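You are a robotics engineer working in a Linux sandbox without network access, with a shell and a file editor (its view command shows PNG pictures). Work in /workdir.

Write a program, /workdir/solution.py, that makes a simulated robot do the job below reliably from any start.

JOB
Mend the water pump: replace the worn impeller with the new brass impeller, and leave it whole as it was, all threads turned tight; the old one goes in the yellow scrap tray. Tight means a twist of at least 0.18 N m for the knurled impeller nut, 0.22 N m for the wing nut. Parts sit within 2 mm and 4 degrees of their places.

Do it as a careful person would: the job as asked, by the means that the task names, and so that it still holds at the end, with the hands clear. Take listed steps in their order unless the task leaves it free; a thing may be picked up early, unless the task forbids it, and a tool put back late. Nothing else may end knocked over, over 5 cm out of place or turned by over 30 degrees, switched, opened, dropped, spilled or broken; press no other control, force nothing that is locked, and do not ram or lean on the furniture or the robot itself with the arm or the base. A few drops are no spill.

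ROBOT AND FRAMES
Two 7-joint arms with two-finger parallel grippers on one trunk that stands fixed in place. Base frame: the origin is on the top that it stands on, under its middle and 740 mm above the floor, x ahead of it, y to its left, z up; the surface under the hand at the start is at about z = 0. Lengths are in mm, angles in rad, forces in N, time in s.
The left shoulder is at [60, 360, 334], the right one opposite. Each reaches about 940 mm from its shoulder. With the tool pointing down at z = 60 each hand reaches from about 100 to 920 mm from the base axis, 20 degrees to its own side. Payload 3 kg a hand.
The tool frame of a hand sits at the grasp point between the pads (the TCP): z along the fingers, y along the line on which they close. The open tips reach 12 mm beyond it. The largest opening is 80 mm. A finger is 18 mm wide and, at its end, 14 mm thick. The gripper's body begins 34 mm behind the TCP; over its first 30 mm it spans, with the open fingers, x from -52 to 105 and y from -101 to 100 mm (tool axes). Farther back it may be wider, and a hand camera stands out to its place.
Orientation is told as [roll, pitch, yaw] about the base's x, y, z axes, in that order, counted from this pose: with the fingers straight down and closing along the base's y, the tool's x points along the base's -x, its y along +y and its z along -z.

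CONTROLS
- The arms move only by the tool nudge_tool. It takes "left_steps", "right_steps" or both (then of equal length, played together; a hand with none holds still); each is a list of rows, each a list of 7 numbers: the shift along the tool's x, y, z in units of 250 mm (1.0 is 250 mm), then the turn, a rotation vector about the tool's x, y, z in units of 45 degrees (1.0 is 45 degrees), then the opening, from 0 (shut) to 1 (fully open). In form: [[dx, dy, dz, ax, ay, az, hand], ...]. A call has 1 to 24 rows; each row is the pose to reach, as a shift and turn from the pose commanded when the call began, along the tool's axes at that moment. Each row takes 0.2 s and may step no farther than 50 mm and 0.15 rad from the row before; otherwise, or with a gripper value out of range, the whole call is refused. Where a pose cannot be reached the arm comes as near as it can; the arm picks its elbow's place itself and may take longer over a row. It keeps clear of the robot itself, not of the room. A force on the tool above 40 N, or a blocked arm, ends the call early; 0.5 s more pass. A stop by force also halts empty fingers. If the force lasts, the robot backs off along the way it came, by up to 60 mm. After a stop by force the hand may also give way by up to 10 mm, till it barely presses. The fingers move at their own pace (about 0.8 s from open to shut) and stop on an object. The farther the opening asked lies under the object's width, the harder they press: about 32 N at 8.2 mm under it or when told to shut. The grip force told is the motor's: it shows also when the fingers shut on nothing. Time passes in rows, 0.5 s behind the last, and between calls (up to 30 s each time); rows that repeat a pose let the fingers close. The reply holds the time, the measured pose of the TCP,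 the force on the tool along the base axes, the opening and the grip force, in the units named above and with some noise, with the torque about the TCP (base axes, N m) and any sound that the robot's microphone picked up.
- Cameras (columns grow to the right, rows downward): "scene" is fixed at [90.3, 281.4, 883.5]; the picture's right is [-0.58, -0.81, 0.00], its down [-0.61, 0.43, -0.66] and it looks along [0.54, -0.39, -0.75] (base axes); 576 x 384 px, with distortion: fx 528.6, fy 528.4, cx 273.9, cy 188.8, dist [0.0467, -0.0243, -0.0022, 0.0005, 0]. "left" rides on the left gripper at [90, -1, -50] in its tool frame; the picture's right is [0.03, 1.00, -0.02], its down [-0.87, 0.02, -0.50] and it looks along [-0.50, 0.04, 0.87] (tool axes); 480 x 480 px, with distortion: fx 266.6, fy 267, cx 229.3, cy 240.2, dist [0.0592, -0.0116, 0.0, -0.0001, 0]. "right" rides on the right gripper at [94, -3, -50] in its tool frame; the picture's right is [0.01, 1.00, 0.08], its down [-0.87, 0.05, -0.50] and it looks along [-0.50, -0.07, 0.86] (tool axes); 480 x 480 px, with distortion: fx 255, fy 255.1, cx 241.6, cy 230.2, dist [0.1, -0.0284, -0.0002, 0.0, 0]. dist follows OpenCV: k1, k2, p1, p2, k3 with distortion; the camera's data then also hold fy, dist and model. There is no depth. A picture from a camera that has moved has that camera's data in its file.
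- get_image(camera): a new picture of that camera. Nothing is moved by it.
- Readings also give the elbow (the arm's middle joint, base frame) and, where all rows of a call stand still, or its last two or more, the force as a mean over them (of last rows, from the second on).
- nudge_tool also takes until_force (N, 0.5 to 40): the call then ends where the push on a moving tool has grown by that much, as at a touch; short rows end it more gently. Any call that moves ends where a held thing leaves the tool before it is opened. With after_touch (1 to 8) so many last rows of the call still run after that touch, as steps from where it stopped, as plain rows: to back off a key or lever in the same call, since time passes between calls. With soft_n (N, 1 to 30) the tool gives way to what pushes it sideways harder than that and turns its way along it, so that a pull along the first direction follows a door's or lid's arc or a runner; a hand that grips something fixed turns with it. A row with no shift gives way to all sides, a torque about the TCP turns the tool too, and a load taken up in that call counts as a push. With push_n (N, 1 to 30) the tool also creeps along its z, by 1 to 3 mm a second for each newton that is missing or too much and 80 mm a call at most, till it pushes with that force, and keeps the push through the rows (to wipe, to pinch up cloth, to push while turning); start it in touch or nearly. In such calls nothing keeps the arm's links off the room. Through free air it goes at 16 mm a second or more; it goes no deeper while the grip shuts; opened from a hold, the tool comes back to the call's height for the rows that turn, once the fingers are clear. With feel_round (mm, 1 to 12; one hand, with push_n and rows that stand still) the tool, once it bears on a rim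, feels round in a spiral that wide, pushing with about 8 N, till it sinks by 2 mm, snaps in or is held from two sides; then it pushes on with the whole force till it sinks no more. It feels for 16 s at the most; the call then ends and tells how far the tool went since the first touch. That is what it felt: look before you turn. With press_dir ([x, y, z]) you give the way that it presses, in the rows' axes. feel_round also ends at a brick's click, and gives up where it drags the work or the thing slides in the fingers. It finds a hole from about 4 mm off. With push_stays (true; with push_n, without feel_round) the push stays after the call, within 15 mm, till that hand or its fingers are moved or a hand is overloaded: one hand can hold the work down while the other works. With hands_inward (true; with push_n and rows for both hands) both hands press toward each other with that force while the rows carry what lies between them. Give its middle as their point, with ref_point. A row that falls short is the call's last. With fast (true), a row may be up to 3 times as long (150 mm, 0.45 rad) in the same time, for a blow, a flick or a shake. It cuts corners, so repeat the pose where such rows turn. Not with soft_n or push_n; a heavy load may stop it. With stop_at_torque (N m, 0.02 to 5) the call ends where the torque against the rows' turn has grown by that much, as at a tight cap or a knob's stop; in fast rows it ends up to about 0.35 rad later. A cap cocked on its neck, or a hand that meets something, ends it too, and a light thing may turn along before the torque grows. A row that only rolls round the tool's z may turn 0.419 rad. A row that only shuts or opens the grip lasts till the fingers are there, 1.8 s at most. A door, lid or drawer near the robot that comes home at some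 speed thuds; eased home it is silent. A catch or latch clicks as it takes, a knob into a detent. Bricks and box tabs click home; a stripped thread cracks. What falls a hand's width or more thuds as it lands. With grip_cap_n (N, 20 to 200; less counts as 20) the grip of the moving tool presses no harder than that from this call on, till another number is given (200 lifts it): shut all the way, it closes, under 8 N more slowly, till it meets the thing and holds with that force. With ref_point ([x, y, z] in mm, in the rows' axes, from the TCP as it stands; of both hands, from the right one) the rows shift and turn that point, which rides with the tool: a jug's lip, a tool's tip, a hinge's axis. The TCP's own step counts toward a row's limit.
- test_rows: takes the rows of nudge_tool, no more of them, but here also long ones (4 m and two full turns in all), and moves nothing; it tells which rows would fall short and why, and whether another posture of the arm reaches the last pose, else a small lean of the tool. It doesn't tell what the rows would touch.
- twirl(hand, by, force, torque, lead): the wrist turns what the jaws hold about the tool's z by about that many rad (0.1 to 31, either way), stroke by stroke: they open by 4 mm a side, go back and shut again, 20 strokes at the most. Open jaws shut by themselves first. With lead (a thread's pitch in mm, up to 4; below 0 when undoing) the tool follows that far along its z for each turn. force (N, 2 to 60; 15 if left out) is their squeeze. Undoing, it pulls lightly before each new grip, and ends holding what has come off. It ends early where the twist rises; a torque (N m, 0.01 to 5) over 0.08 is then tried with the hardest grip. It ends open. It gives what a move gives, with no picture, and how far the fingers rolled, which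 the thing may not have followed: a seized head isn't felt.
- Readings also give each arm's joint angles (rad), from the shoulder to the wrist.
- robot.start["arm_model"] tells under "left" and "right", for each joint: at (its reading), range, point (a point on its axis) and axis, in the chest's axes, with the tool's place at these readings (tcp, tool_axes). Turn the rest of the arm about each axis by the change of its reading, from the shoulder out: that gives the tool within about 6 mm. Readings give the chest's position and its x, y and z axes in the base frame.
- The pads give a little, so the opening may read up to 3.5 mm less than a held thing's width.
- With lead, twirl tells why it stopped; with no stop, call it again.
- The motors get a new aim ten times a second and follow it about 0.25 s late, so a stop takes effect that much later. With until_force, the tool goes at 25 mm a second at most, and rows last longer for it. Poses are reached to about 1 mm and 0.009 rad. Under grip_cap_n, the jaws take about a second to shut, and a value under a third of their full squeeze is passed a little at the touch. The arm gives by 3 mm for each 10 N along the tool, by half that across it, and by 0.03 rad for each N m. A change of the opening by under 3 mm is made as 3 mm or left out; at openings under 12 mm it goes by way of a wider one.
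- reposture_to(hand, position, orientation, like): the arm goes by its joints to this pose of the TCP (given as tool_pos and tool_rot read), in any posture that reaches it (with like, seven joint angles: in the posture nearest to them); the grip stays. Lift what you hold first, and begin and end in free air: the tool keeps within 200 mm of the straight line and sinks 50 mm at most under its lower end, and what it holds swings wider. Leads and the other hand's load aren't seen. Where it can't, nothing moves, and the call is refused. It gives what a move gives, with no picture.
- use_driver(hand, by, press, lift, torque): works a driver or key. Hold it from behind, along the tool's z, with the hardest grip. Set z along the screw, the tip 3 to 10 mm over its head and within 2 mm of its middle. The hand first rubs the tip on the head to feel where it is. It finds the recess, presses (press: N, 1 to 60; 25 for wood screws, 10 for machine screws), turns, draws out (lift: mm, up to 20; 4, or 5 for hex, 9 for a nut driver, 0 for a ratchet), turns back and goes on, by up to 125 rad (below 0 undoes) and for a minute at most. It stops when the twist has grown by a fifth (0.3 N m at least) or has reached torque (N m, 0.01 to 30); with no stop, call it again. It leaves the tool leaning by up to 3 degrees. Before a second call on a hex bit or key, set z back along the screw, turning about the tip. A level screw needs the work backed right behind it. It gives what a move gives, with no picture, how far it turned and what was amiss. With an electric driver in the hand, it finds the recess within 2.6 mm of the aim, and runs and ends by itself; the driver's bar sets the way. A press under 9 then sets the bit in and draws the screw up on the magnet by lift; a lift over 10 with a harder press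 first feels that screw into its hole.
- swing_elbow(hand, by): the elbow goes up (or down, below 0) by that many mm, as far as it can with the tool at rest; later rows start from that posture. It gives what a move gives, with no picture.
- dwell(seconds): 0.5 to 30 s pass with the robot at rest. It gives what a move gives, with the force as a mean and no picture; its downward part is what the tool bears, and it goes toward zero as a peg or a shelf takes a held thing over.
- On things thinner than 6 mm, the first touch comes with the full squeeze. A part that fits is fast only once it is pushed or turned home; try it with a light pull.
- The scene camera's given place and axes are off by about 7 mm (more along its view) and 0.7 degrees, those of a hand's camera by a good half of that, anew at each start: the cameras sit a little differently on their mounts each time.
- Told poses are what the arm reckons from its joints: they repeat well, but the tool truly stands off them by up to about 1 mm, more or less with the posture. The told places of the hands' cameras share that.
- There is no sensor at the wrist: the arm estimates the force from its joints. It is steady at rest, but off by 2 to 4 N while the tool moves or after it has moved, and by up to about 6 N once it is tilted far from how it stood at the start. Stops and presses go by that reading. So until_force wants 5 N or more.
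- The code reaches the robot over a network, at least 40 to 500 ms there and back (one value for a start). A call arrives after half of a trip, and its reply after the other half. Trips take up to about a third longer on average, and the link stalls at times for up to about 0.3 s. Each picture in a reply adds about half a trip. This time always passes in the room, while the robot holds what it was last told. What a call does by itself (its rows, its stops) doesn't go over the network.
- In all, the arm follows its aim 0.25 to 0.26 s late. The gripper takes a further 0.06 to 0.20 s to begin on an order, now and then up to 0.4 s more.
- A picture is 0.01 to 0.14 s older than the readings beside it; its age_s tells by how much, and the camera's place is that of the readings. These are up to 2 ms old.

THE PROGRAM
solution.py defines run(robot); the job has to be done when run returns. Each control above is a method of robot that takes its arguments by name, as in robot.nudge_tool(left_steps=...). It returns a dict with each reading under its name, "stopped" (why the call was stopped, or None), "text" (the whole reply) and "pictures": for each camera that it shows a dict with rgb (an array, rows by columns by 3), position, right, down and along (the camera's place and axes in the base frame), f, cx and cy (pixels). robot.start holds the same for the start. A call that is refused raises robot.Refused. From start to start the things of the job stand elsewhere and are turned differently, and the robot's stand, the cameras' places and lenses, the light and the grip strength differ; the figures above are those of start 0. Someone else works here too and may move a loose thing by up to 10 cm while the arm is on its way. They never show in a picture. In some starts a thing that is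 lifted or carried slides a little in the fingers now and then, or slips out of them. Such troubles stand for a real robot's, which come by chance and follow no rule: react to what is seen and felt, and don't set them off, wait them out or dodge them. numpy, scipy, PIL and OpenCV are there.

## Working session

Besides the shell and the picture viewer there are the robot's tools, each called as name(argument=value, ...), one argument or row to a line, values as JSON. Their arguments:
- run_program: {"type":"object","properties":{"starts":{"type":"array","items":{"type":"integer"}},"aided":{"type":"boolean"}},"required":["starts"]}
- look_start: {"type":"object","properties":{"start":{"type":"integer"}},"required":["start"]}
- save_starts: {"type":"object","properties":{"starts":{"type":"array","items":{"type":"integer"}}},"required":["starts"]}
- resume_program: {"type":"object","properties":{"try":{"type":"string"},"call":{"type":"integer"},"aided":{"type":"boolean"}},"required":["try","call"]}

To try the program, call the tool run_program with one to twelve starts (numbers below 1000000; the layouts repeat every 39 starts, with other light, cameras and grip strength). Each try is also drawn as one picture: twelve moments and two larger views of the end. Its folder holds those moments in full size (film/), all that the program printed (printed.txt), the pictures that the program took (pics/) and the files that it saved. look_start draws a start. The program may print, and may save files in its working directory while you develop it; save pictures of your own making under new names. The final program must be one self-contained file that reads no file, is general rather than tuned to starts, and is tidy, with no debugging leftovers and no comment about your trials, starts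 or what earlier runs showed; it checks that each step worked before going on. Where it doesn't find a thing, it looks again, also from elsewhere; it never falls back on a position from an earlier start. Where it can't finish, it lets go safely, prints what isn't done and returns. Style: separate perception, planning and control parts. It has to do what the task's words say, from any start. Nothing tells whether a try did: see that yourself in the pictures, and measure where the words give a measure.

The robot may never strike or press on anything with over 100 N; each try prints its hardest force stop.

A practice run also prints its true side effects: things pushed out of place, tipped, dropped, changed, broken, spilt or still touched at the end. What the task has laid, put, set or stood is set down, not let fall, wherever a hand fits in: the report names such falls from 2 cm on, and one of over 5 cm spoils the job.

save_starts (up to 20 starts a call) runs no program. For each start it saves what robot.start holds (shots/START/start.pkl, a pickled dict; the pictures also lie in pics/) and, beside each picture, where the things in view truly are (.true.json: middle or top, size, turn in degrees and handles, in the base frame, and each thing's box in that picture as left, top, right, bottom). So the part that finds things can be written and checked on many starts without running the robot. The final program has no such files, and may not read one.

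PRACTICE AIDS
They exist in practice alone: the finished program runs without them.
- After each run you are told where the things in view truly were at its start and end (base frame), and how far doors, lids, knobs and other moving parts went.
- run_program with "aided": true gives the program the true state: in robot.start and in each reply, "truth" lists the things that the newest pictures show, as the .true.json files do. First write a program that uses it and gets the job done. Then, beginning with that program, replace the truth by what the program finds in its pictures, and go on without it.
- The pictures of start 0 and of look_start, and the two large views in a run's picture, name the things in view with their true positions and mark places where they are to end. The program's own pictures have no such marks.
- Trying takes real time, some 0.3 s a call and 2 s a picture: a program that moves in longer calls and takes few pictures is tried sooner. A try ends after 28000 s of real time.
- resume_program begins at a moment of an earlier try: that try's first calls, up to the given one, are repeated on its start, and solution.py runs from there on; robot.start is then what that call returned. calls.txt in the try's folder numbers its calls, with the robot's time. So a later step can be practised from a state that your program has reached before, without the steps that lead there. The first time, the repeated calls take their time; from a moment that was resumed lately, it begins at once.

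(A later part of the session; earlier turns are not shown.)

run_program(
  starts=[266,267,268,269,270,271,272,273,274,275,276,277],
)

```text
start 266: the program ran to its end; ended at 1534 s after 688 calls; force stops 0; side effects: none; picture: runs/054_start266/film.png
truly, at the start (base frame, mm): new brass impeller middle [13.0, -146.0, 5.0], turned -71.0 degrees; pump inlet cover middle [183.0, 42.0, 153.0], turned -97.0 degrees; knurled impeller nut middle [183.0, 42.0, 155.0], turned 141.0 degrees; wing nut middle [192.0, 110.0, 150.0], turned -78.0 degrees; wing nut middle [175.0, -25.0, 151.0], turned 14.0 degrees; pan top [242.0, -232.0, -4.0], turned -83.0 degrees; leaflet middle [448.0, 88.0, 132.0], turned -96.0 degrees; yellow scrap tray middle [242.0, -232.0, 7.0], turned -83.0 degrees
truly, at the end (base frame, mm): pump inlet cover middle [183.0, 43.0, 153.0], turned -97.0 degrees; knurled impeller nut middle [183.0, 42.0, 153.0], turned 9.0 degrees; wing nut middle [192.0, 110.0, 149.0], turned 22.0 degrees; wing nut middle [175.0, -25.0, 149.0], turned -161.0 degrees; worn impeller middle [256.0, -223.0, 9.0], turned -165.0 degrees; pan top [242.0, -232.0, -4.0], turned -83.0 degrees; yellow scrap tray middle [242.0, -232.0, 7.0], turned -83.0 degrees; leaflet middle [448.0, 88.0, 132.0], turned -96.0 degrees
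Trying again, as the arm refused a move (it found no way there; nothing moved).
The knurled nut is tight at 0.24 N m.
The first wing nut is tight at 0.63 N m.
The second wing nut is tight at 0.47 N m.
The pump is mended.

start 267: the program ran to its end; ended at 1703 s after 853 calls; force stops 0; side effects: none; picture: runs/054_start267/film.png
truly, at the start (base frame, mm): new brass impeller middle [555.0, -108.0, 6.0], turned 144.0 degrees; pump inlet cover middle [624.0, -244.0, 155.0], turned 176.0 degrees; knurled impeller nut middle [624.0, -244.0, 155.0], turned 162.0 degrees; wing nut middle [692.0, -249.0, 151.0], turned 176.0 degrees; wing nut middle [556.0, -240.0, 151.0], turned 176.0 degrees; pan top [413.0, -267.0, -3.0], turned 29.0 degrees; leaflet middle [544.0, -525.0, 131.0], turned 175.0 degrees
truly, at the end (base frame, mm): new brass impeller middle [624.0, -244.0, 131.0], turned -124.0 degrees; pump inlet cover middle [624.0, -245.0, 155.0], turned 177.0 degrees; knurled impeller nut middle [624.0, -244.0, 154.0], turned 8.0 degrees; wing nut middle [692.0, -249.0, 151.0], turned 38.0 degrees; wing nut middle [556.0, -240.0, 151.0], turned 15.0 degrees; worn impeller middle [413.0, -268.0, 10.0], turned -165.0 degrees; pan top [413.0, -267.0, -3.0], turned 29.0 degrees; yellow scrap tray middle [413.0, -267.0, 8.0], turned 29.0 degrees; leaflet middle [544.0, -525.0, 131.0], turned 175.0 degrees
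Trying again, as the part slipped out of the fingers.
The knurled nut is tight at 0.35 N m.
The first wing nut is tight at 0.78 N m.
The second wing nut is tight at 0.64 N m.
The pump is mended.

start 268: the program ran to its end; ended at 1625 s after 866 calls; force stops 0; side effects: none; picture: runs/054_start268/film.png
truly, at the start (base frame, mm): new brass impeller middle [521.0, 56.0, 9.0], turned -33.0 degrees; pump inlet cover middle [725.0, -21.0, 176.0], turned -171.0 degrees; knurled impeller nut middle [725.0, -21.0, 178.0], turned 79.0 degrees; wing nut middle [801.0, -10.0, 172.0], turned -171.0 degrees; wing nut middle [649.0, -33.0, 172.0], turned -171.0 degrees; pan top [432.0, -129.0, -2.0], turned -154.0 degrees; leaflet middle [815.0, -252.0, 136.0], turned -173.0 degrees
truly, at the end (base frame, mm): new brass impeller middle [725.0, -21.0, 150.0], turned -51.0 degrees; pump inlet cover middle [725.0, -21.0, 176.0], turned -171.0 degrees; knurled impeller nut middle [725.0, -21.0, 176.0], turned 24.0 degrees; wing nut middle [801.0, -10.0, 172.0], turned -12.0 degrees; wing nut middle [649.0, -33.0, 172.0], turned -147.0 degrees; worn impeller middle [432.0, -130.0, 13.0], turned -167.0 degrees; pan top [432.0, -129.0, -2.0], turned -154.0 degrees; yellow scrap tray middle [432.0, -129.0, 8.0], turned -154.0 degrees
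The knurled nut is tight at 0.25 N m.
The first wing nut is tight at 0.98 N m.
The second wing nut is tight at 0.78 N m.
The pump is mended.

start 269: the program ran to its end; ended at 1543 s after 808 calls; force stops 0; side effects: none; picture: runs/054_start269/film.png
truly, at the start (base frame, mm): new brass impeller middle [341.0, -84.0, 13.0], turned -5.0 degrees; pump inlet cover middle [643.0, -222.0, 167.0], turned -177.0 degrees; knurled impeller nut middle [643.0, -222.0, 168.0], turned -59.0 degrees; wing nut middle [714.0, -219.0, 164.0], turned -75.0 degrees; wing nut middle [572.0, -225.0, 166.0], turned -86.0 degrees; pan top [432.0, -234.0, 3.0], turned -167.0 degrees; yellow scrap tray middle [432.0, -234.0, 14.0], turned -167.0 degrees; leaflet middle [615.0, -504.0, 142.0], turned -176.0 degrees
truly, at the end (base frame, mm): pump inlet cover middle [644.0, -223.0, 167.0], turned -177.0 degrees; knurled impeller nut middle [643.0, -222.0, 167.0], turned -128.0 degrees; wing nut middle [714.0, -219.0, 163.0], turned -162.0 degrees; wing nut middle [572.0, -225.0, 163.0], turned -163.0 degrees; worn impeller middle [431.0, -235.0, 17.0], turned 180.0 degrees; pan top [432.0, -234.0, 3.0], turned -167.0 degrees; yellow scrap tray middle [432.0, -234.0, 14.0], turned -167.0 degrees; leaflet middle [615.0, -504.0, 142.0], turned -176.0 degrees
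The knurled nut is tight at 0.39 N m.
The first wing nut is tight at 0.86 N m.
The second wing nut is tight at 0.80 N m.
The pump is mended.

start 270: the program ran to its end; ended at 1581 s after 844 calls; force stops 0; side effects: none; picture: runs/054_start270/film.png
truly, at the start (base frame, mm): new brass impeller middle [403.0, -75.0, 8.0], turned -6.0 degrees; pump inlet cover middle [662.0, -223.0, 168.0], turned 177.0 degrees; knurled impeller nut middle [662.0, -223.0, 170.0], turned -5.0 degrees; wing nut middle [735.0, -226.0, 166.0], turned 27.0 degrees; wing nut middle [588.0, -219.0, 164.0], turned 177.0 degrees; pan top [352.0, -297.0, -2.0], turned 146.0 degrees; leaflet middle [670.0, -486.0, 130.0], turned 178.0 degrees; yellow scrap tray middle [352.0, -297.0, 10.0], turned 146.0 degrees
truly, at the end (base frame, mm): pump inlet cover middle [662.0, -222.0, 168.0], turned 177.0 degrees; knurled impeller nut middle [662.0, -223.0, 168.0], turned -12.0 degrees; wing nut middle [735.0, -226.0, 164.0], turned 39.0 degrees; wing nut middle [588.0, -219.0, 164.0], turned 52.0 degrees; worn impeller middle [364.0, -295.0, 12.0], turned 135.0 degrees; pan top [352.0, -297.0, -2.0], turned 146.0 degrees; yellow scrap tray middle [352.0, -297.0, 10.0], turned 146.0 degrees; leaflet middle [670.0, -486.0, 130.0], turned 178.0 degrees
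The knurled nut is tight at 0.54 N m.
The first wing nut is tight at 0.59 N m.
The second wing nut is tight at 0.55 N m.
The pump is mended.

start 271: the program ran to its end; ended at 1291 s after 735 calls; force stops 0; side effects: none; picture: runs/054_start271/film.png
truly, at the start (base frame, mm): new brass impeller middle [441.0, -98.0, 12.0], turned 10.0 degrees; pump inlet cover middle [621.0, -195.0, 170.0], turned -178.0 degrees; knurled impeller nut middle [621.0, -195.0, 172.0], turned 32.0 degrees; wing nut middle [694.0, -192.0, 168.0], turned -92.0 degrees; wing nut middle [549.0, -198.0, 168.0], turned 1.0 degrees; pan top [377.0, -335.0, 2.0], turned -157.0 degrees; yellow scrap tray middle [377.0, -335.0, 13.0], turned -157.0 degrees
truly, at the end (base frame, mm): new brass impeller middle [622.0, -195.0, 145.0], turned 2.0 degrees; pump inlet cover middle [621.0, -195.0, 170.0], turned -178.0 degrees; knurled impeller nut middle [621.0, -195.0, 170.0], turned -82.0 degrees; wing nut middle [694.0, -192.0, 166.0], turned 169.0 degrees; wing nut middle [549.0, -198.0, 166.0], turned -19.0 degrees; worn impeller middle [378.0, -335.0, 16.0], turned 179.0 degrees; pan top [377.0, -335.0, 2.0], turned -157.0 degrees; yellow scrap tray middle [377.0, -335.0, 13.0], turned -157.0 degrees; leaflet middle [708.0, -432.0, 123.0], turned 179.0 degrees
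The knurled nut is tight at 0.65 N m.
Trying again, as the part slipped out of the fingers.
The first wing nut is tight at 0.88 N m.
The second wing nut is tight at 0.70 N m.
The pump is mended.

start 272: the program ran to its end; ended at 1405 s after 784 calls; force stops 0; side effects: none; picture: runs/054_start272/film.png
truly, at the start (base frame, mm): new brass impeller middle [388.0, -126.0, 12.0], turned -49.0 degrees; pump inlet cover middle [643.0, -246.0, 166.0], turned 175.0 degrees; knurled impeller nut middle [643.0, -246.0, 166.0], turned -73.0 degrees; wing nut middle [713.0, -252.0, 162.0], turned -69.0 degrees; wing nut middle [572.0, -240.0, 163.0], turned 141.0 degrees; pan top [336.0, -287.0, 2.0], turned 173.0 degrees
truly, at the end (base frame, mm): new brass impeller middle [643.0, -246.0, 142.0], turned -64.0 degrees; pump inlet cover middle [643.0, -247.0, 166.0], turned 176.0 degrees; knurled impeller nut middle [643.0, -246.0, 166.0], turned -175.0 degrees; wing nut middle [713.0, -252.0, 162.0], turned 51.0 degrees; wing nut middle [572.0, -240.0, 162.0], turned 61.0 degrees; worn impeller middle [359.0, -283.0, 16.0], turned 150.0 degrees; pan top [336.0, -287.0, 2.0], turned 173.0 degrees; yellow scrap tray middle [336.0, -287.0, 12.0], turned 173.0 degrees; leaflet middle [698.0, -473.0, 132.0], turned 162.0 degrees
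The knurled nut is tight at 0.38 N m.
The first wing nut is tight at 0.71 N m.
The second wing nut is tight at 0.71 N m.
The pump is mended.

start 273: the program ran to its end; ended at 1766 s after 948 calls; force stops 0; side effects: none; picture: runs/054_start273/film.png
truly, at the start (base frame, mm): new brass impeller middle [545.0, 60.0, 13.0], turned 98.0 degrees; pump inlet cover middle [705.0, -5.0, 158.0], turned -170.0 degrees; knurled impeller nut middle [705.0, -5.0, 158.0], turned -170.0 degrees; wing nut middle [770.0, 6.0, 154.0], turned -170.0 degrees; wing nut middle [639.0, -17.0, 154.0], turned -170.0 degrees; pan top [431.0, -86.0, 4.0], turned -154.0 degrees; leaflet middle [700.0, -284.0, 142.0], turned -169.0 degrees; yellow scrap tray middle [431.0, -86.0, 15.0], turned -154.0 degrees
truly, at the end (base frame, mm): pump inlet cover middle [705.0, -5.0, 158.0], turned -170.0 degrees; knurled impeller nut middle [705.0, -5.0, 158.0], turned 30.0 degrees; wing nut middle [770.0, 6.0, 154.0], turned 144.0 degrees; wing nut middle [639.0, -17.0, 154.0], turned -29.0 degrees; worn impeller middle [431.0, -87.0, 17.0], turned 30.0 degrees; pan top [431.0, -86.0, 4.0], turned -154.0 degrees; yellow scrap tray middle [431.0, -86.0, 15.0], turned -154.0 degrees; leaflet middle [700.0, -284.0, 142.0], turned -169.0 degrees
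Trying again, as the part slipped out of the fingers.
The knurled nut is tight at 0.33 N m.
The first wing nut is tight at 0.54 N m.
The second wing nut is tight at 0.56 N m.
The pump is mended.

start 274: the program ran to its end; ended at 1683 s after 843 calls; force stops 0; side effects: none; picture: runs/054_start274/film.png
truly, at the start (base frame, mm): new brass impeller middle [357.0, -73.0, 5.0], turned -156.0 degrees; pump inlet cover middle [704.0, -174.0, 171.0], turned -178.0 degrees; knurled impeller nut middle [704.0, -174.0, 173.0], turned 148.0 degrees; wing nut middle [780.0, -171.0, 167.0], turned -65.0 degrees; wing nut middle [628.0, -177.0, 166.0], turned -178.0 degrees; pan top [432.0, -258.0, -6.0], turned 167.0 degrees; yellow scrap tray middle [432.0, -258.0, 6.0], turned 167.0 degrees; leaflet middle [704.0, -451.0, 114.0], turned -176.0 degrees
truly, at the end (base frame, mm): new brass impeller middle [704.0, -173.0, 145.0], turned -177.0 degrees; pump inlet cover middle [704.0, -173.0, 171.0], turned -177.0 degrees; knurled impeller nut middle [704.0, -174.0, 170.0], turned 46.0 degrees; wing nut middle [780.0, -171.0, 166.0], turned 147.0 degrees; wing nut middle [628.0, -177.0, 166.0], turned -31.0 degrees; worn impeller middle [432.0, -258.0, 9.0], turned 165.0 degrees; pan top [432.0, -258.0, -6.0], turned 167.0 degrees; yellow scrap tray middle [432.0, -258.0, 6.0], turned 167.0 degrees; leaflet middle [704.0, -451.0, 114.0], turned -176.0 degrees
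The knurled nut is tight at 0.68 N m.
The first wing nut is tight at 0.70 N m.
The second wing nut is tight at 0.85 N m.
The pump is mended.

start 275: the program ran to its end; ended at 1458 s after 808 calls; force stops 0; side effects: none; picture: runs/054_start275/film.png
truly, at the start (base frame, mm): new brass impeller middle [663.0, 116.0, 3.0], turned 20.0 degrees; pump inlet cover middle [722.0, -37.0, 147.0], turned -172.0 degrees; knurled impeller nut middle [722.0, -37.0, 148.0], turned -99.0 degrees; wing nut middle [787.0, -28.0, 145.0], turned -142.0 degrees; wing nut middle [656.0, -46.0, 145.0], turned 37.0 degrees; pan top [437.0, -224.0, -6.0], turned -147.0 degrees; leaflet middle [856.0, -308.0, 116.0], turned -175.0 degrees; yellow scrap tray middle [437.0, -224.0, 6.0], turned -147.0 degrees
truly, at the end (base frame, mm): new brass impeller middle [722.0, -38.0, 125.0], turned 8.0 degrees; pump inlet cover middle [722.0, -37.0, 147.0], turned -172.0 degrees; knurled impeller nut middle [722.0, -37.0, 147.0], turned -17.0 degrees; wing nut middle [787.0, -28.0, 144.0], turned -46.0 degrees; wing nut middle [656.0, -46.0, 144.0], turned -73.0 degrees; worn impeller middle [437.0, -226.0, 7.0], turned -165.0 degrees; pan top [437.0, -224.0, -6.0], turned -147.0 degrees; yellow scrap tray middle [437.0, -224.0, 6.0], turned -147.0 degrees
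The knurled nut is tight at 0.42 N m.
The first wing nut is tight at 0.57 N m.
The second wing nut is tight at 0.81 N m.
The pump is mended.

start 276: the program ran to its end; ended at 1594 s after 857 calls; force stops 0; side effects: none; picture: runs/054_start276/film.png
truly, at the start (base frame, mm): new brass impeller middle [769.0, 87.0, 6.0], turned -75.0 degrees; pump inlet cover middle [719.0, -71.0, 158.0], turned -168.0 degrees; knurled impeller nut middle [719.0, -71.0, 159.0], turned -59.0 degrees; wing nut middle [787.0, -56.0, 156.0], turned 120.0 degrees; wing nut middle [651.0, -86.0, 155.0], turned -167.0 degrees; pan top [434.0, -81.0, -4.0], turned 149.0 degrees; leaflet middle [798.0, -276.0, 119.0], turned -174.0 degrees; yellow scrap tray middle [434.0, -81.0, 7.0], turned 149.0 degrees
truly, at the end (base frame, mm): new brass impeller middle [719.0, -71.0, 134.0], turned -167.0 degrees; pump inlet cover middle [719.0, -71.0, 158.0], turned -167.0 degrees; knurled impeller nut middle [719.0, -71.0, 158.0], turned -51.0 degrees; wing nut middle [787.0, -56.0, 154.0], turned 137.0 degrees; wing nut middle [651.0, -86.0, 154.0], turned -78.0 degrees; worn impeller middle [434.0, -83.0, 10.0], turned -138.0 degrees; pan top [434.0, -81.0, -4.0], turned 149.0 degrees; yellow scrap tray middle [434.0, -81.0, 7.0], turned 149.0 degrees
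Trying again, as the part slipped out of the fingers.
The knurled nut is tight at 0.30 N m.
The first wing nut is tight at 0.98 N m.
The second wing nut is tight at 0.93 N m.
The pump is mended.

start 277: the program ran to its end; ended at 1603 s after 792 calls; force stops 0; side effects: none; picture: runs/054_start277/film.png
truly, at the start (base frame, mm): new brass impeller middle [359.0, -50.0, 13.0], turned -98.0 degrees; pump inlet cover middle [685.0, -92.0, 175.0], turned -171.0 degrees; knurled impeller nut middle [685.0, -92.0, 175.0], turned 10.0 degrees; wing nut middle [759.0, -81.0, 173.0], turned 72.0 degrees; wing nut middle [612.0, -103.0, 171.0], turned -171.0 degrees; pan top [416.0, -203.0, 2.0], turned -175.0 degrees
truly, at the end (base frame, mm): new brass impeller middle [685.0, -92.0, 149.0], turned -111.0 degrees; pump inlet cover middle [686.0, -92.0, 175.0], turned -171.0 degrees; knurled impeller nut middle [685.0, -92.0, 174.0], turned -162.0 degrees; wing nut middle [759.0, -81.0, 171.0], turned 137.0 degrees; wing nut middle [612.0, -103.0, 171.0], turned 173.0 degrees; worn impeller middle [415.0, -204.0, 17.0], turned 165.0 degrees; pan top [416.0, -203.0, 2.0], turned -175.0 degrees; yellow scrap tray middle [416.0, -203.0, 13.0], turned -175.0 degrees; leaflet middle [793.0, -323.0, 138.0], turned -169.0 degrees
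The knurled nut is tight at 0.51 N m.
The first wing nut is tight at 0.68 N m.
The second wing nut is tight at 0.85 N m.
The pump is mended.
```

```bash
cd /workdir; cmp solution.py dev/final_054.py && echo same; cd dev; python inside.py 054 "{266:(183,42,153),267:(624,-244,155),268:(725,-21,176),269:(643,-222,167),270:(662,-223,168),271:(621,-195,170),272:(643,-246,166),273:(705,-5,158),274:(704,-174,171),275:(722,-37,147),276:(719,-71,158),277:(685,-92,175)}"; ls -la inside_054.png
```

```text
same
-rw-r--r-- 1 agent agent 1835933 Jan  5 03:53 inside_054.png
```

View /workdir/dev/inside_054.png

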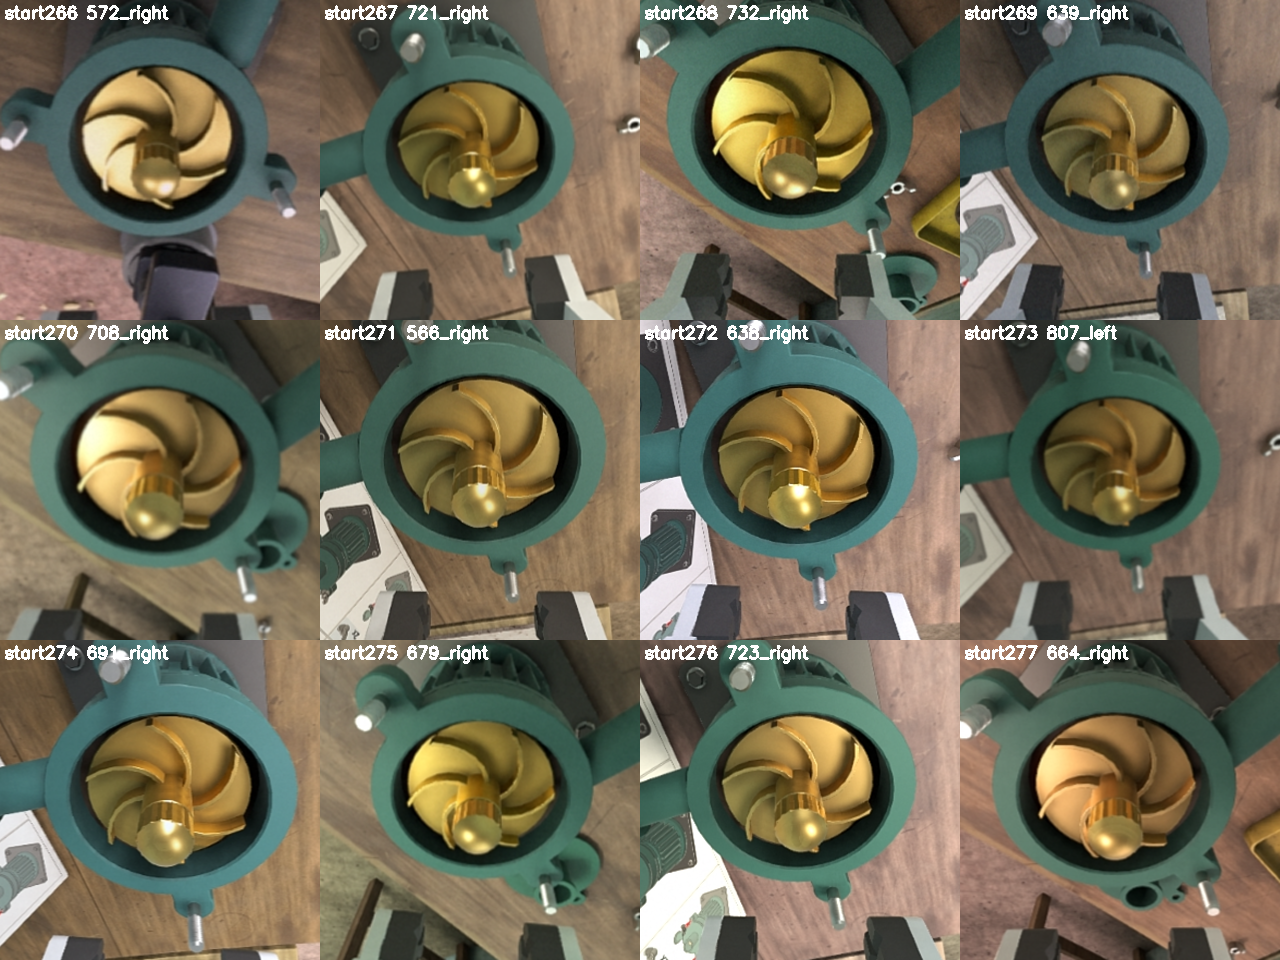

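run_program(
  starts=[239,240,241,242,243,244,245,246,247,248,249,250],
)

```text
start 239: the program ran to its end; ended at 1581 s after 837 calls; force stops 0; side effects: none; picture: runs/055_start239/film.png
truly, at the start (base frame, mm): new brass impeller middle [562.0, 323.0, 11.0], turned 83.0 degrees; pump inlet cover middle [757.0, 337.0, 172.0], turned -145.0 degrees; knurled impeller nut middle [757.0, 337.0, 172.0], turned -145.0 degrees; wing nut middle [818.0, 380.0, 169.0], turned 118.0 degrees; wing nut middle [696.0, 295.0, 168.0], turned -145.0 degrees; pan top [574.0, 99.0, 0.0], turned -127.0 degrees; yellow scrap tray middle [574.0, 99.0, 11.0], turned -127.0 degrees
truly, at the end (base frame, mm): pump inlet cover middle [757.0, 337.0, 172.0], turned -145.0 degrees; knurled impeller nut middle [757.0, 337.0, 172.0], turned 120.0 degrees; wing nut middle [818.0, 380.0, 168.0], turned 50.0 degrees; wing nut middle [696.0, 295.0, 168.0], turned 37.0 degrees; worn impeller middle [575.0, 96.0, 14.0], turned 180.0 degrees; pan top [574.0, 99.0, 0.0], turned -127.0 degrees; yellow scrap tray middle [574.0, 99.0, 11.0], turned -127.0 degrees; leaflet middle [924.0, 170.0, 120.0], turned -154.0 degrees
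The knurled nut is tight at 0.51 N m.
The first wing nut is tight at 0.92 N m.
The second wing nut is tight at 0.58 N m.
The pump is mended.

start 240: the program ran to its end; ended at 2294 s after 1082 calls; force stops 0; side effects: none; picture: runs/055_start240/film.png
truly, at the start (base frame, mm): new brass impeller middle [457.0, 12.0, 7.0], turned 57.0 degrees; pump inlet cover middle [705.0, -71.0, 172.0], turned -173.0 degrees; knurled impeller nut middle [705.0, -71.0, 173.0], turned 7.0 degrees; wing nut middle [781.0, -62.0, 170.0], turned -42.0 degrees; wing nut middle [630.0, -80.0, 168.0], turned -173.0 degrees; pan top [418.0, -178.0, -4.0], turned -173.0 degrees
truly, at the end (base frame, mm): new brass impeller middle [457.0, 12.0, 7.0], turned 57.0 degrees; pump inlet cover middle [317.0, 20.0, 18.0], turned -173.0 degrees; knurled impeller nut middle [515.0, -61.0, 2.0], turned 22.0 degrees; wing nut middle [556.0, -181.0, 3.0], turned -120.0 degrees; wing nut middle [556.0, 50.0, 3.0], turned 60.0 degrees; worn impeller middle [364.0, -354.0, 7.0], turned 105.0 degrees; pan top [418.0, -178.0, -4.0], turned -173.0 degrees; yellow scrap tray middle [418.0, -178.0, 6.0], turned -173.0 degrees
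Trying again, as the arm met something.
Trying again, as the worn impeller needs another grip.
Trying again, as the arm met something.
Trying again, as the arm met something.
Trying again, as the arm met something.
Giving up, as it did not come right. Not done: scrap the worn impeller, fit the brass impeller, screw on the knurled nut, fit the cover, screw on the first wing nut, screw on the second wing nut, check on the worn impeller.

start 241: the program ran to its end; ended at 1507 s after 771 calls; force stops 0; side effects: none; picture: runs/055_start241/film.png
truly, at the start (base frame, mm): new brass impeller middle [473.0, 116.0, 7.0], turned -10.0 degrees; pump inlet cover middle [714.0, 52.0, 170.0], turned -166.0 degrees; knurled impeller nut middle [714.0, 52.0, 170.0], turned -166.0 degrees; wing nut middle [787.0, 71.0, 168.0], turned 65.0 degrees; wing nut middle [642.0, 34.0, 168.0], turned -77.0 degrees; pan top [441.0, -115.0, -4.0], turned -123.0 degrees; leaflet middle [816.0, -214.0, 121.0], turned -170.0 degrees
truly, at the end (base frame, mm): pump inlet cover middle [714.0, 52.0, 170.0], turned -166.0 degrees; knurled impeller nut middle [714.0, 52.0, 170.0], turned -167.0 degrees; wing nut middle [787.0, 71.0, 166.0], turned 23.0 degrees; wing nut middle [642.0, 34.0, 166.0], turned -165.0 degrees; worn impeller middle [441.0, -118.0, 11.0], turned -180.0 degrees; pan top [441.0, -115.0, -4.0], turned -123.0 degrees; yellow scrap tray middle [441.0, -115.0, 7.0], turned -123.0 degrees; leaflet middle [816.0, -214.0, 121.0], turned -170.0 degrees
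The knurled nut is tight at 0.61 N m.
The first wing nut is tight at 0.63 N m.
The second wing nut is tight at 0.61 N m.
The pump is mended.

start 242: the program ran to its end; ended at 1447 s after 736 calls; force stops 0; side effects: none; picture: runs/055_start242/film.png
truly, at the start (base frame, mm): new brass impeller middle [471.0, 48.0, 11.0], turned -100.0 degrees; pump inlet cover middle [739.0, -4.0, 169.0], turned -170.0 degrees; knurled impeller nut middle [739.0, -4.0, 170.0], turned -100.0 degrees; wing nut middle [811.0, 9.0, 166.0], turned 138.0 degrees; wing nut middle [667.0, -17.0, 167.0], turned 91.0 degrees; pan top [552.0, -94.0, 0.0], turned -176.0 degrees; leaflet middle [793.0, -279.0, 137.0], turned -171.0 degrees; yellow scrap tray middle [552.0, -94.0, 12.0], turned -176.0 degrees
truly, at the end (base frame, mm): pump inlet cover middle [739.0, -4.0, 169.0], turned -170.0 degrees; knurled impeller nut middle [739.0, -4.0, 169.0], turned -98.0 degrees; wing nut middle [811.0, 9.0, 165.0], turned 21.0 degrees; wing nut middle [667.0, -17.0, 165.0], turned 169.0 degrees; worn impeller middle [550.0, -96.0, 15.0], turned 149.0 degrees; pan top [552.0, -94.0, 0.0], turned -176.0 degrees; yellow scrap tray middle [552.0, -94.0, 12.0], turned -176.0 degrees; leaflet middle [793.0, -279.0, 137.0], turned -171.0 degrees
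Trying again, as the part slipped out of the fingers.
Trying again, as the part slipped out of the fingers.
The knurled nut is tight at 0.41 N m.
The first wing nut is tight at 0.58 N m.
The second wing nut is tight at 0.75 N m.
The pump is mended.

start 243: the program ran to its end; ended at 1459 s after 800 calls; force stops 0; side effects: none; picture: runs/055_start243/film.png
truly, at the start (base frame, mm): new brass impeller middle [453.0, -13.0, 4.0], turned -28.0 degrees; pump inlet cover middle [706.0, -111.0, 163.0], turned -177.0 degrees; knurled impeller nut middle [706.0, -111.0, 163.0], turned 5.0 degrees; wing nut middle [779.0, -107.0, 159.0], turned -177.0 degrees; wing nut middle [633.0, -115.0, 160.0], turned 132.0 degrees; pan top [383.0, -200.0, -6.0], turned -176.0 degrees; yellow scrap tray middle [383.0, -200.0, 6.0], turned -176.0 degrees
truly, at the end (base frame, mm): new brass impeller middle [706.0, -111.0, 138.0], turned -56.0 degrees; pump inlet cover middle [706.0, -111.0, 163.0], turned -177.0 degrees; knurled impeller nut middle [706.0, -111.0, 163.0], turned -92.0 degrees; wing nut middle [779.0, -107.0, 159.0], turned 172.0 degrees; wing nut middle [633.0, -115.0, 159.0], turned -169.0 degrees; worn impeller middle [381.0, -201.0, 9.0], turned -180.0 degrees; pan top [383.0, -200.0, -6.0], turned -176.0 degrees; yellow scrap tray middle [383.0, -200.0, 6.0], turned -176.0 degrees
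The knurled nut is tight at 0.26 N m.
The first wing nut is tight at 0.66 N m.
The second wing nut is tight at 0.62 N m.
The pump is mended.

start 244: the program ran to its end; ended at 1977 s after 911 calls; force stops 0; side effects: none; picture: runs/055_start244/film.png
truly, at the start (base frame, mm): new brass impeller middle [507.0, 30.0, 7.0], turned 72.0 degrees; pump inlet cover middle [712.0, 18.0, 153.0], turned -167.0 degrees; knurled impeller nut middle [712.0, 18.0, 152.0], turned -167.0 degrees; wing nut middle [778.0, 33.0, 150.0], turned -135.0 degrees; wing nut middle [647.0, 2.0, 150.0], turned -7.0 degrees; pan top [425.0, -145.0, -2.0], turned -154.0 degrees; leaflet middle [797.0, -213.0, 122.0], turned -166.0 degrees
truly, at the end (base frame, mm): pump inlet cover middle [712.0, 17.0, 153.0], turned -167.0 degrees; knurled impeller nut middle [712.0, 18.0, 152.0], turned -175.0 degrees; wing nut middle [778.0, 33.0, 149.0], turned -34.0 degrees; wing nut middle [647.0, 2.0, 149.0], turned 150.0 degrees; worn impeller middle [425.0, -145.0, 11.0], turned 165.0 degrees; pan top [425.0, -145.0, -2.0], turned -154.0 degrees; yellow scrap tray middle [425.0, -145.0, 9.0], turned -154.0 degrees; leaflet middle [797.0, -213.0, 122.0], turned -166.0 degrees
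The knurled nut is tight at 0.42 N m.
The first wing nut is tight at 0.59 N m.
The second wing nut is tight at 0.73 N m.
The pump is mended.

start 245: the program ran to its end; ended at 1744 s after 833 calls; force stops 0; side effects: none; picture: runs/055_start245/film.png
truly, at the start (base frame, mm): new brass impeller middle [569.0, -4.0, 12.0], turned 179.0 degrees; pump inlet cover middle [712.0, -21.0, 179.0], turned -167.0 degrees; knurled impeller nut middle [712.0, -21.0, 179.0], turned -33.0 degrees; wing nut middle [787.0, -4.0, 175.0], turned -167.0 degrees; wing nut middle [638.0, -39.0, 176.0], turned 125.0 degrees; pan top [395.0, -109.0, 1.0], turned -161.0 degrees; leaflet middle [761.0, -296.0, 140.0], turned -168.0 degrees
truly, at the end (base frame, mm): new brass impeller middle [712.0, -22.0, 153.0], turned -107.0 degrees; pump inlet cover middle [712.0, -21.0, 179.0], turned -167.0 degrees; knurled impeller nut middle [712.0, -21.0, 179.0], turned -143.0 degrees; wing nut middle [787.0, -4.0, 175.0], turned -15.0 degrees; wing nut middle [638.0, -39.0, 175.0], turned 3.0 degrees; worn impeller middle [395.0, -109.0, 16.0], turned 180.0 degrees; pan top [395.0, -109.0, 1.0], turned -161.0 degrees; yellow scrap tray middle [395.0, -109.0, 13.0], turned -161.0 degrees
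The knurled nut is tight at 0.31 N m.
The first wing nut is tight at 0.92 N m.
The second wing nut is tight at 0.85 N m.
The pump is mended.

start 246: the program ran to its end; ended at 1370 s after 718 calls; force stops 0; side effects: none; picture: runs/055_start246/film.png
truly, at the start (base frame, mm): new brass impeller middle [420.0, -165.0, 7.0], turned 85.0 degrees; pump inlet cover middle [615.0, -292.0, 158.0], turned 172.0 degrees; knurled impeller nut middle [615.0, -292.0, 157.0], turned 172.0 degrees; wing nut middle [683.0, -302.0, 155.0], turned 25.0 degrees; wing nut middle [546.0, -283.0, 154.0], turned 172.0 degrees; pan top [320.0, -337.0, -2.0], turned -178.0 degrees; leaflet middle [569.0, -562.0, 132.0], turned 175.0 degrees; yellow scrap tray middle [320.0, -337.0, 9.0], turned -178.0 degrees
truly, at the end (base frame, mm): new brass impeller middle [615.0, -292.0, 134.0], turned 52.0 degrees; pump inlet cover middle [615.0, -292.0, 158.0], turned 172.0 degrees; knurled impeller nut middle [615.0, -292.0, 157.0], turned -148.0 degrees; wing nut middle [683.0, -302.0, 153.0], turned -49.0 degrees; wing nut middle [546.0, -283.0, 153.0], turned -25.0 degrees; worn impeller middle [336.0, -338.0, 11.0], turned 139.0 degrees; pan top [320.0, -337.0, -2.0], turned -178.0 degrees; yellow scrap tray middle [320.0, -337.0, 9.0], turned -178.0 degrees; leaflet middle [569.0, -562.0, 132.0], turned 175.0 degrees
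Trying again, as the part slipped out of the fingers.
The knurled nut is tight at 0.32 N m.
The first wing nut is tight at 0.70 N m.
The second wing nut is tight at 0.81 N m.
The pump is mended.

start 247: the program ran to its end; ended at 1662 s after 834 calls; force stops 0; side effects: none; picture: runs/055_start247/film.png
truly, at the start (base frame, mm): new brass impeller middle [661.0, 7.0, 6.0], turned -18.0 degrees; pump inlet cover middle [681.0, -153.0, 170.0], turned -178.0 degrees; knurled impeller nut middle [681.0, -153.0, 170.0], turned -178.0 degrees; wing nut middle [757.0, -151.0, 166.0], turned -178.0 degrees; wing nut middle [606.0, -155.0, 167.0], turned 114.0 degrees; pan top [398.0, -169.0, -5.0], turned -165.0 degrees; leaflet middle [606.0, -432.0, 134.0], turned -179.0 degrees
truly, at the end (base frame, mm): new brass impeller middle [682.0, -153.0, 144.0], turned -118.0 degrees; pump inlet cover middle [682.0, -153.0, 170.0], turned -178.0 degrees; knurled impeller nut middle [681.0, -153.0, 170.0], turned 115.0 degrees; wing nut middle [757.0, -151.0, 166.0], turned 169.0 degrees; wing nut middle [606.0, -155.0, 166.0], turned -31.0 degrees; worn impeller middle [398.0, -169.0, 10.0], turned -165.0 degrees; pan top [398.0, -169.0, -5.0], turned -165.0 degrees; yellow scrap tray middle [398.0, -169.0, 6.0], turned -165.0 degrees; leaflet middle [606.0, -432.0, 134.0], turned -179.0 degrees
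The knurled nut is tight at 0.35 N m.
The first wing nut is tight at 0.48 N m.
The second wing nut is tight at 0.62 N m.
The pump is mended.

start 248: the program ran to its end; ended at 1327 s after 708 calls; force stops 0; side effects: none; picture: runs/055_start248/film.png
truly, at the start (base frame, mm): new brass impeller middle [513.0, -112.0, 13.0], turned 175.0 degrees; pump inlet cover middle [614.0, -257.0, 177.0], turned 178.0 degrees; knurled impeller nut middle [614.0, -257.0, 179.0], turned 164.0 degrees; wing nut middle [690.0, -260.0, 173.0], turned 178.0 degrees; wing nut middle [539.0, -255.0, 173.0], turned 178.0 degrees; pan top [334.0, -189.0, 2.0], turned 165.0 degrees; leaflet middle [663.0, -516.0, 137.0], turned -180.0 degrees
truly, at the end (base frame, mm): new brass impeller middle [615.0, -258.0, 151.0], turned 178.0 degrees; pump inlet cover middle [614.0, -258.0, 177.0], turned 178.0 degrees; knurled impeller nut middle [614.0, -257.0, 177.0], turned 30.0 degrees; wing nut middle [690.0, -260.0, 173.0], turned 118.0 degrees; wing nut middle [539.0, -255.0, 173.0], turned -74.0 degrees; worn impeller middle [335.0, -191.0, 17.0], turned -120.0 degrees; pan top [334.0, -189.0, 3.0], turned 165.0 degrees; yellow scrap tray middle [334.0, -189.0, 14.0], turned 165.0 degrees
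The knurled nut is tight at 0.52 N m.
The first wing nut is tight at 0.72 N m.
The second wing nut is tight at 0.68 N m.
The pump is mended.

start 249: the program ran to its end; ended at 1744 s after 808 calls; force stops 0; side effects: none; picture: runs/055_start249/film.png
truly, at the start (base frame, mm): new brass impeller middle [471.0, 21.0, 14.0], turned -13.0 degrees; pump inlet cover middle [617.0, -107.0, 178.0], turned -179.0 degrees; knurled impeller nut middle [617.0, -107.0, 178.0], turned -57.0 degrees; wing nut middle [692.0, -105.0, 174.0], turned -83.0 degrees; wing nut middle [542.0, -109.0, 174.0], turned 49.0 degrees; pan top [394.0, -132.0, 4.0], turned -169.0 degrees; leaflet middle [665.0, -373.0, 131.0], turned -173.0 degrees
truly, at the end (base frame, mm): pump inlet cover middle [617.0, -107.0, 178.0], turned -179.0 degrees; knurled impeller nut middle [617.0, -107.0, 177.0], turned -166.0 degrees; wing nut middle [692.0, -105.0, 173.0], turned -152.0 degrees; wing nut middle [542.0, -109.0, 173.0], turned -135.0 degrees; worn impeller middle [395.0, -132.0, 19.0], turned 165.0 degrees; pan top [394.0, -132.0, 4.0], turned -169.0 degrees; yellow scrap tray middle [394.0, -132.0, 16.0], turned -169.0 degrees; leaflet middle [665.0, -373.0, 131.0], turned -173.0 degrees
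The knurled nut is tight at 0.53 N m.
Trying again, as the fingers missed the cover.
The first wing nut is tight at 0.85 N m.
The second wing nut is tight at 1.07 N m.
The pump is mended.

start 250: the program ran to its end; ended at 1376 s after 719 calls; force stops 0; side effects: none; picture: runs/055_start250/film.png
truly, at the start (base frame, mm): new brass impeller middle [449.0, -65.0, 14.0], turned 99.0 degrees; pump inlet cover middle [607.0, -156.0, 174.0], turned 176.0 degrees; knurled impeller nut middle [607.0, -156.0, 174.0], turned 150.0 degrees; wing nut middle [680.0, -161.0, 171.0], turned -78.0 degrees; wing nut middle [534.0, -151.0, 171.0], turned 31.0 degrees; pan top [400.0, -207.0, 3.0], turned 168.0 degrees; leaflet middle [549.0, -431.0, 142.0], turned 176.0 degrees
truly, at the end (base frame, mm): new brass impeller middle [607.0, -156.0, 148.0], turned 56.0 degrees; pump inlet cover middle [607.0, -155.0, 174.0], turned 176.0 degrees; knurled impeller nut middle [607.0, -156.0, 173.0], turned 4.0 degrees; wing nut middle [680.0, -161.0, 169.0], turned -121.0 degrees; wing nut middle [534.0, -151.0, 169.0], turned -103.0 degrees; worn impeller middle [402.0, -208.0, 17.0], turned 135.0 degrees; pan top [400.0, -207.0, 3.0], turned 168.0 degrees; yellow scrap tray middle [400.0, -207.0, 13.0], turned 168.0 degrees; leaflet middle [549.0, -431.0, 142.0], turned 176.0 degrees
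The knurled nut is tight at 0.56 N m.
The first wing nut is tight at 0.92 N m.
The second wing nut is tight at 1.14 N m.
The pump is mended.
```

View /workdir/runs/055_start240/film.png

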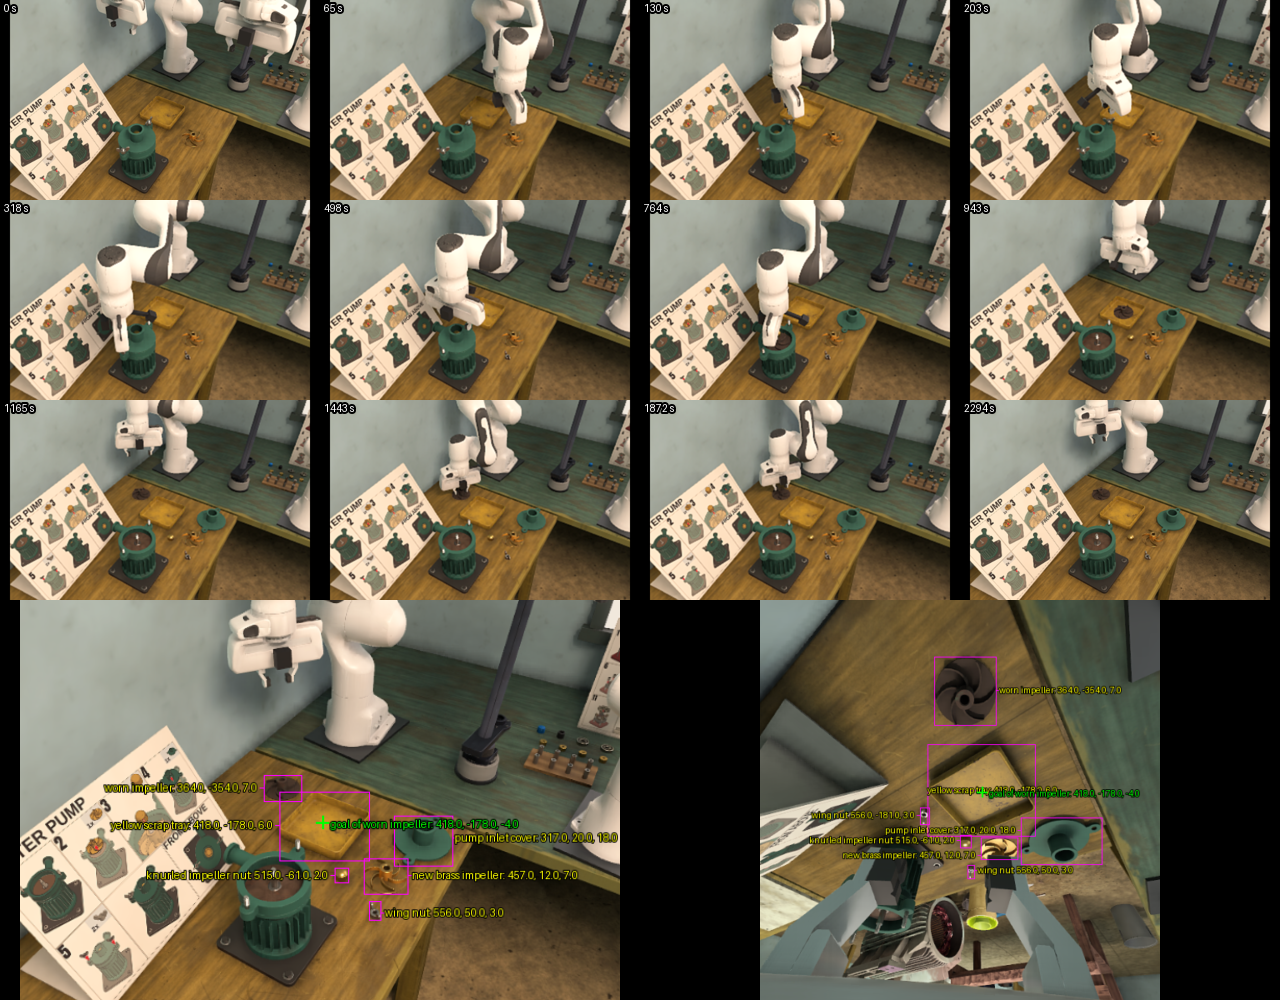

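```bash
cd /workdir; ls runs/055_start240 | head; wc -l src/*.py; cat runs/055_start240/printed.txt; grep -n -i "stop\|block\|met\|refus" runs/055_start240/calls.txt | cut -c1-260 | tail -40
```

```text
calls.txt
film
film.png
pics
printed.txt
solution.py
  102 src/a_geometry.py
  156 src/b_shapes.py
  157 src/c_vision.py
  420 src/d_scene.py
  438 src/e_planning.py
  173 src/f_control.py
   82 src/g_survey.py
  145 src/h_hand.py
  130 src/i_seek.py
  139 src/j_nuts.py
  112 src/k_job.py
 2054 total
Trying again, as the arm met something.
Trying again, as the worn impeller needs another grip.
Trying again, as the arm met something.
Trying again, as the arm met something.
Trying again, as the arm met something.
Giving up, as it did not come right. Not done: scrap the worn impeller, fit the brass impeller, screw on the knurled nut, fit the cover, screw on the first wing nut, screw on the second wing nut, check on the worn impeller.
```

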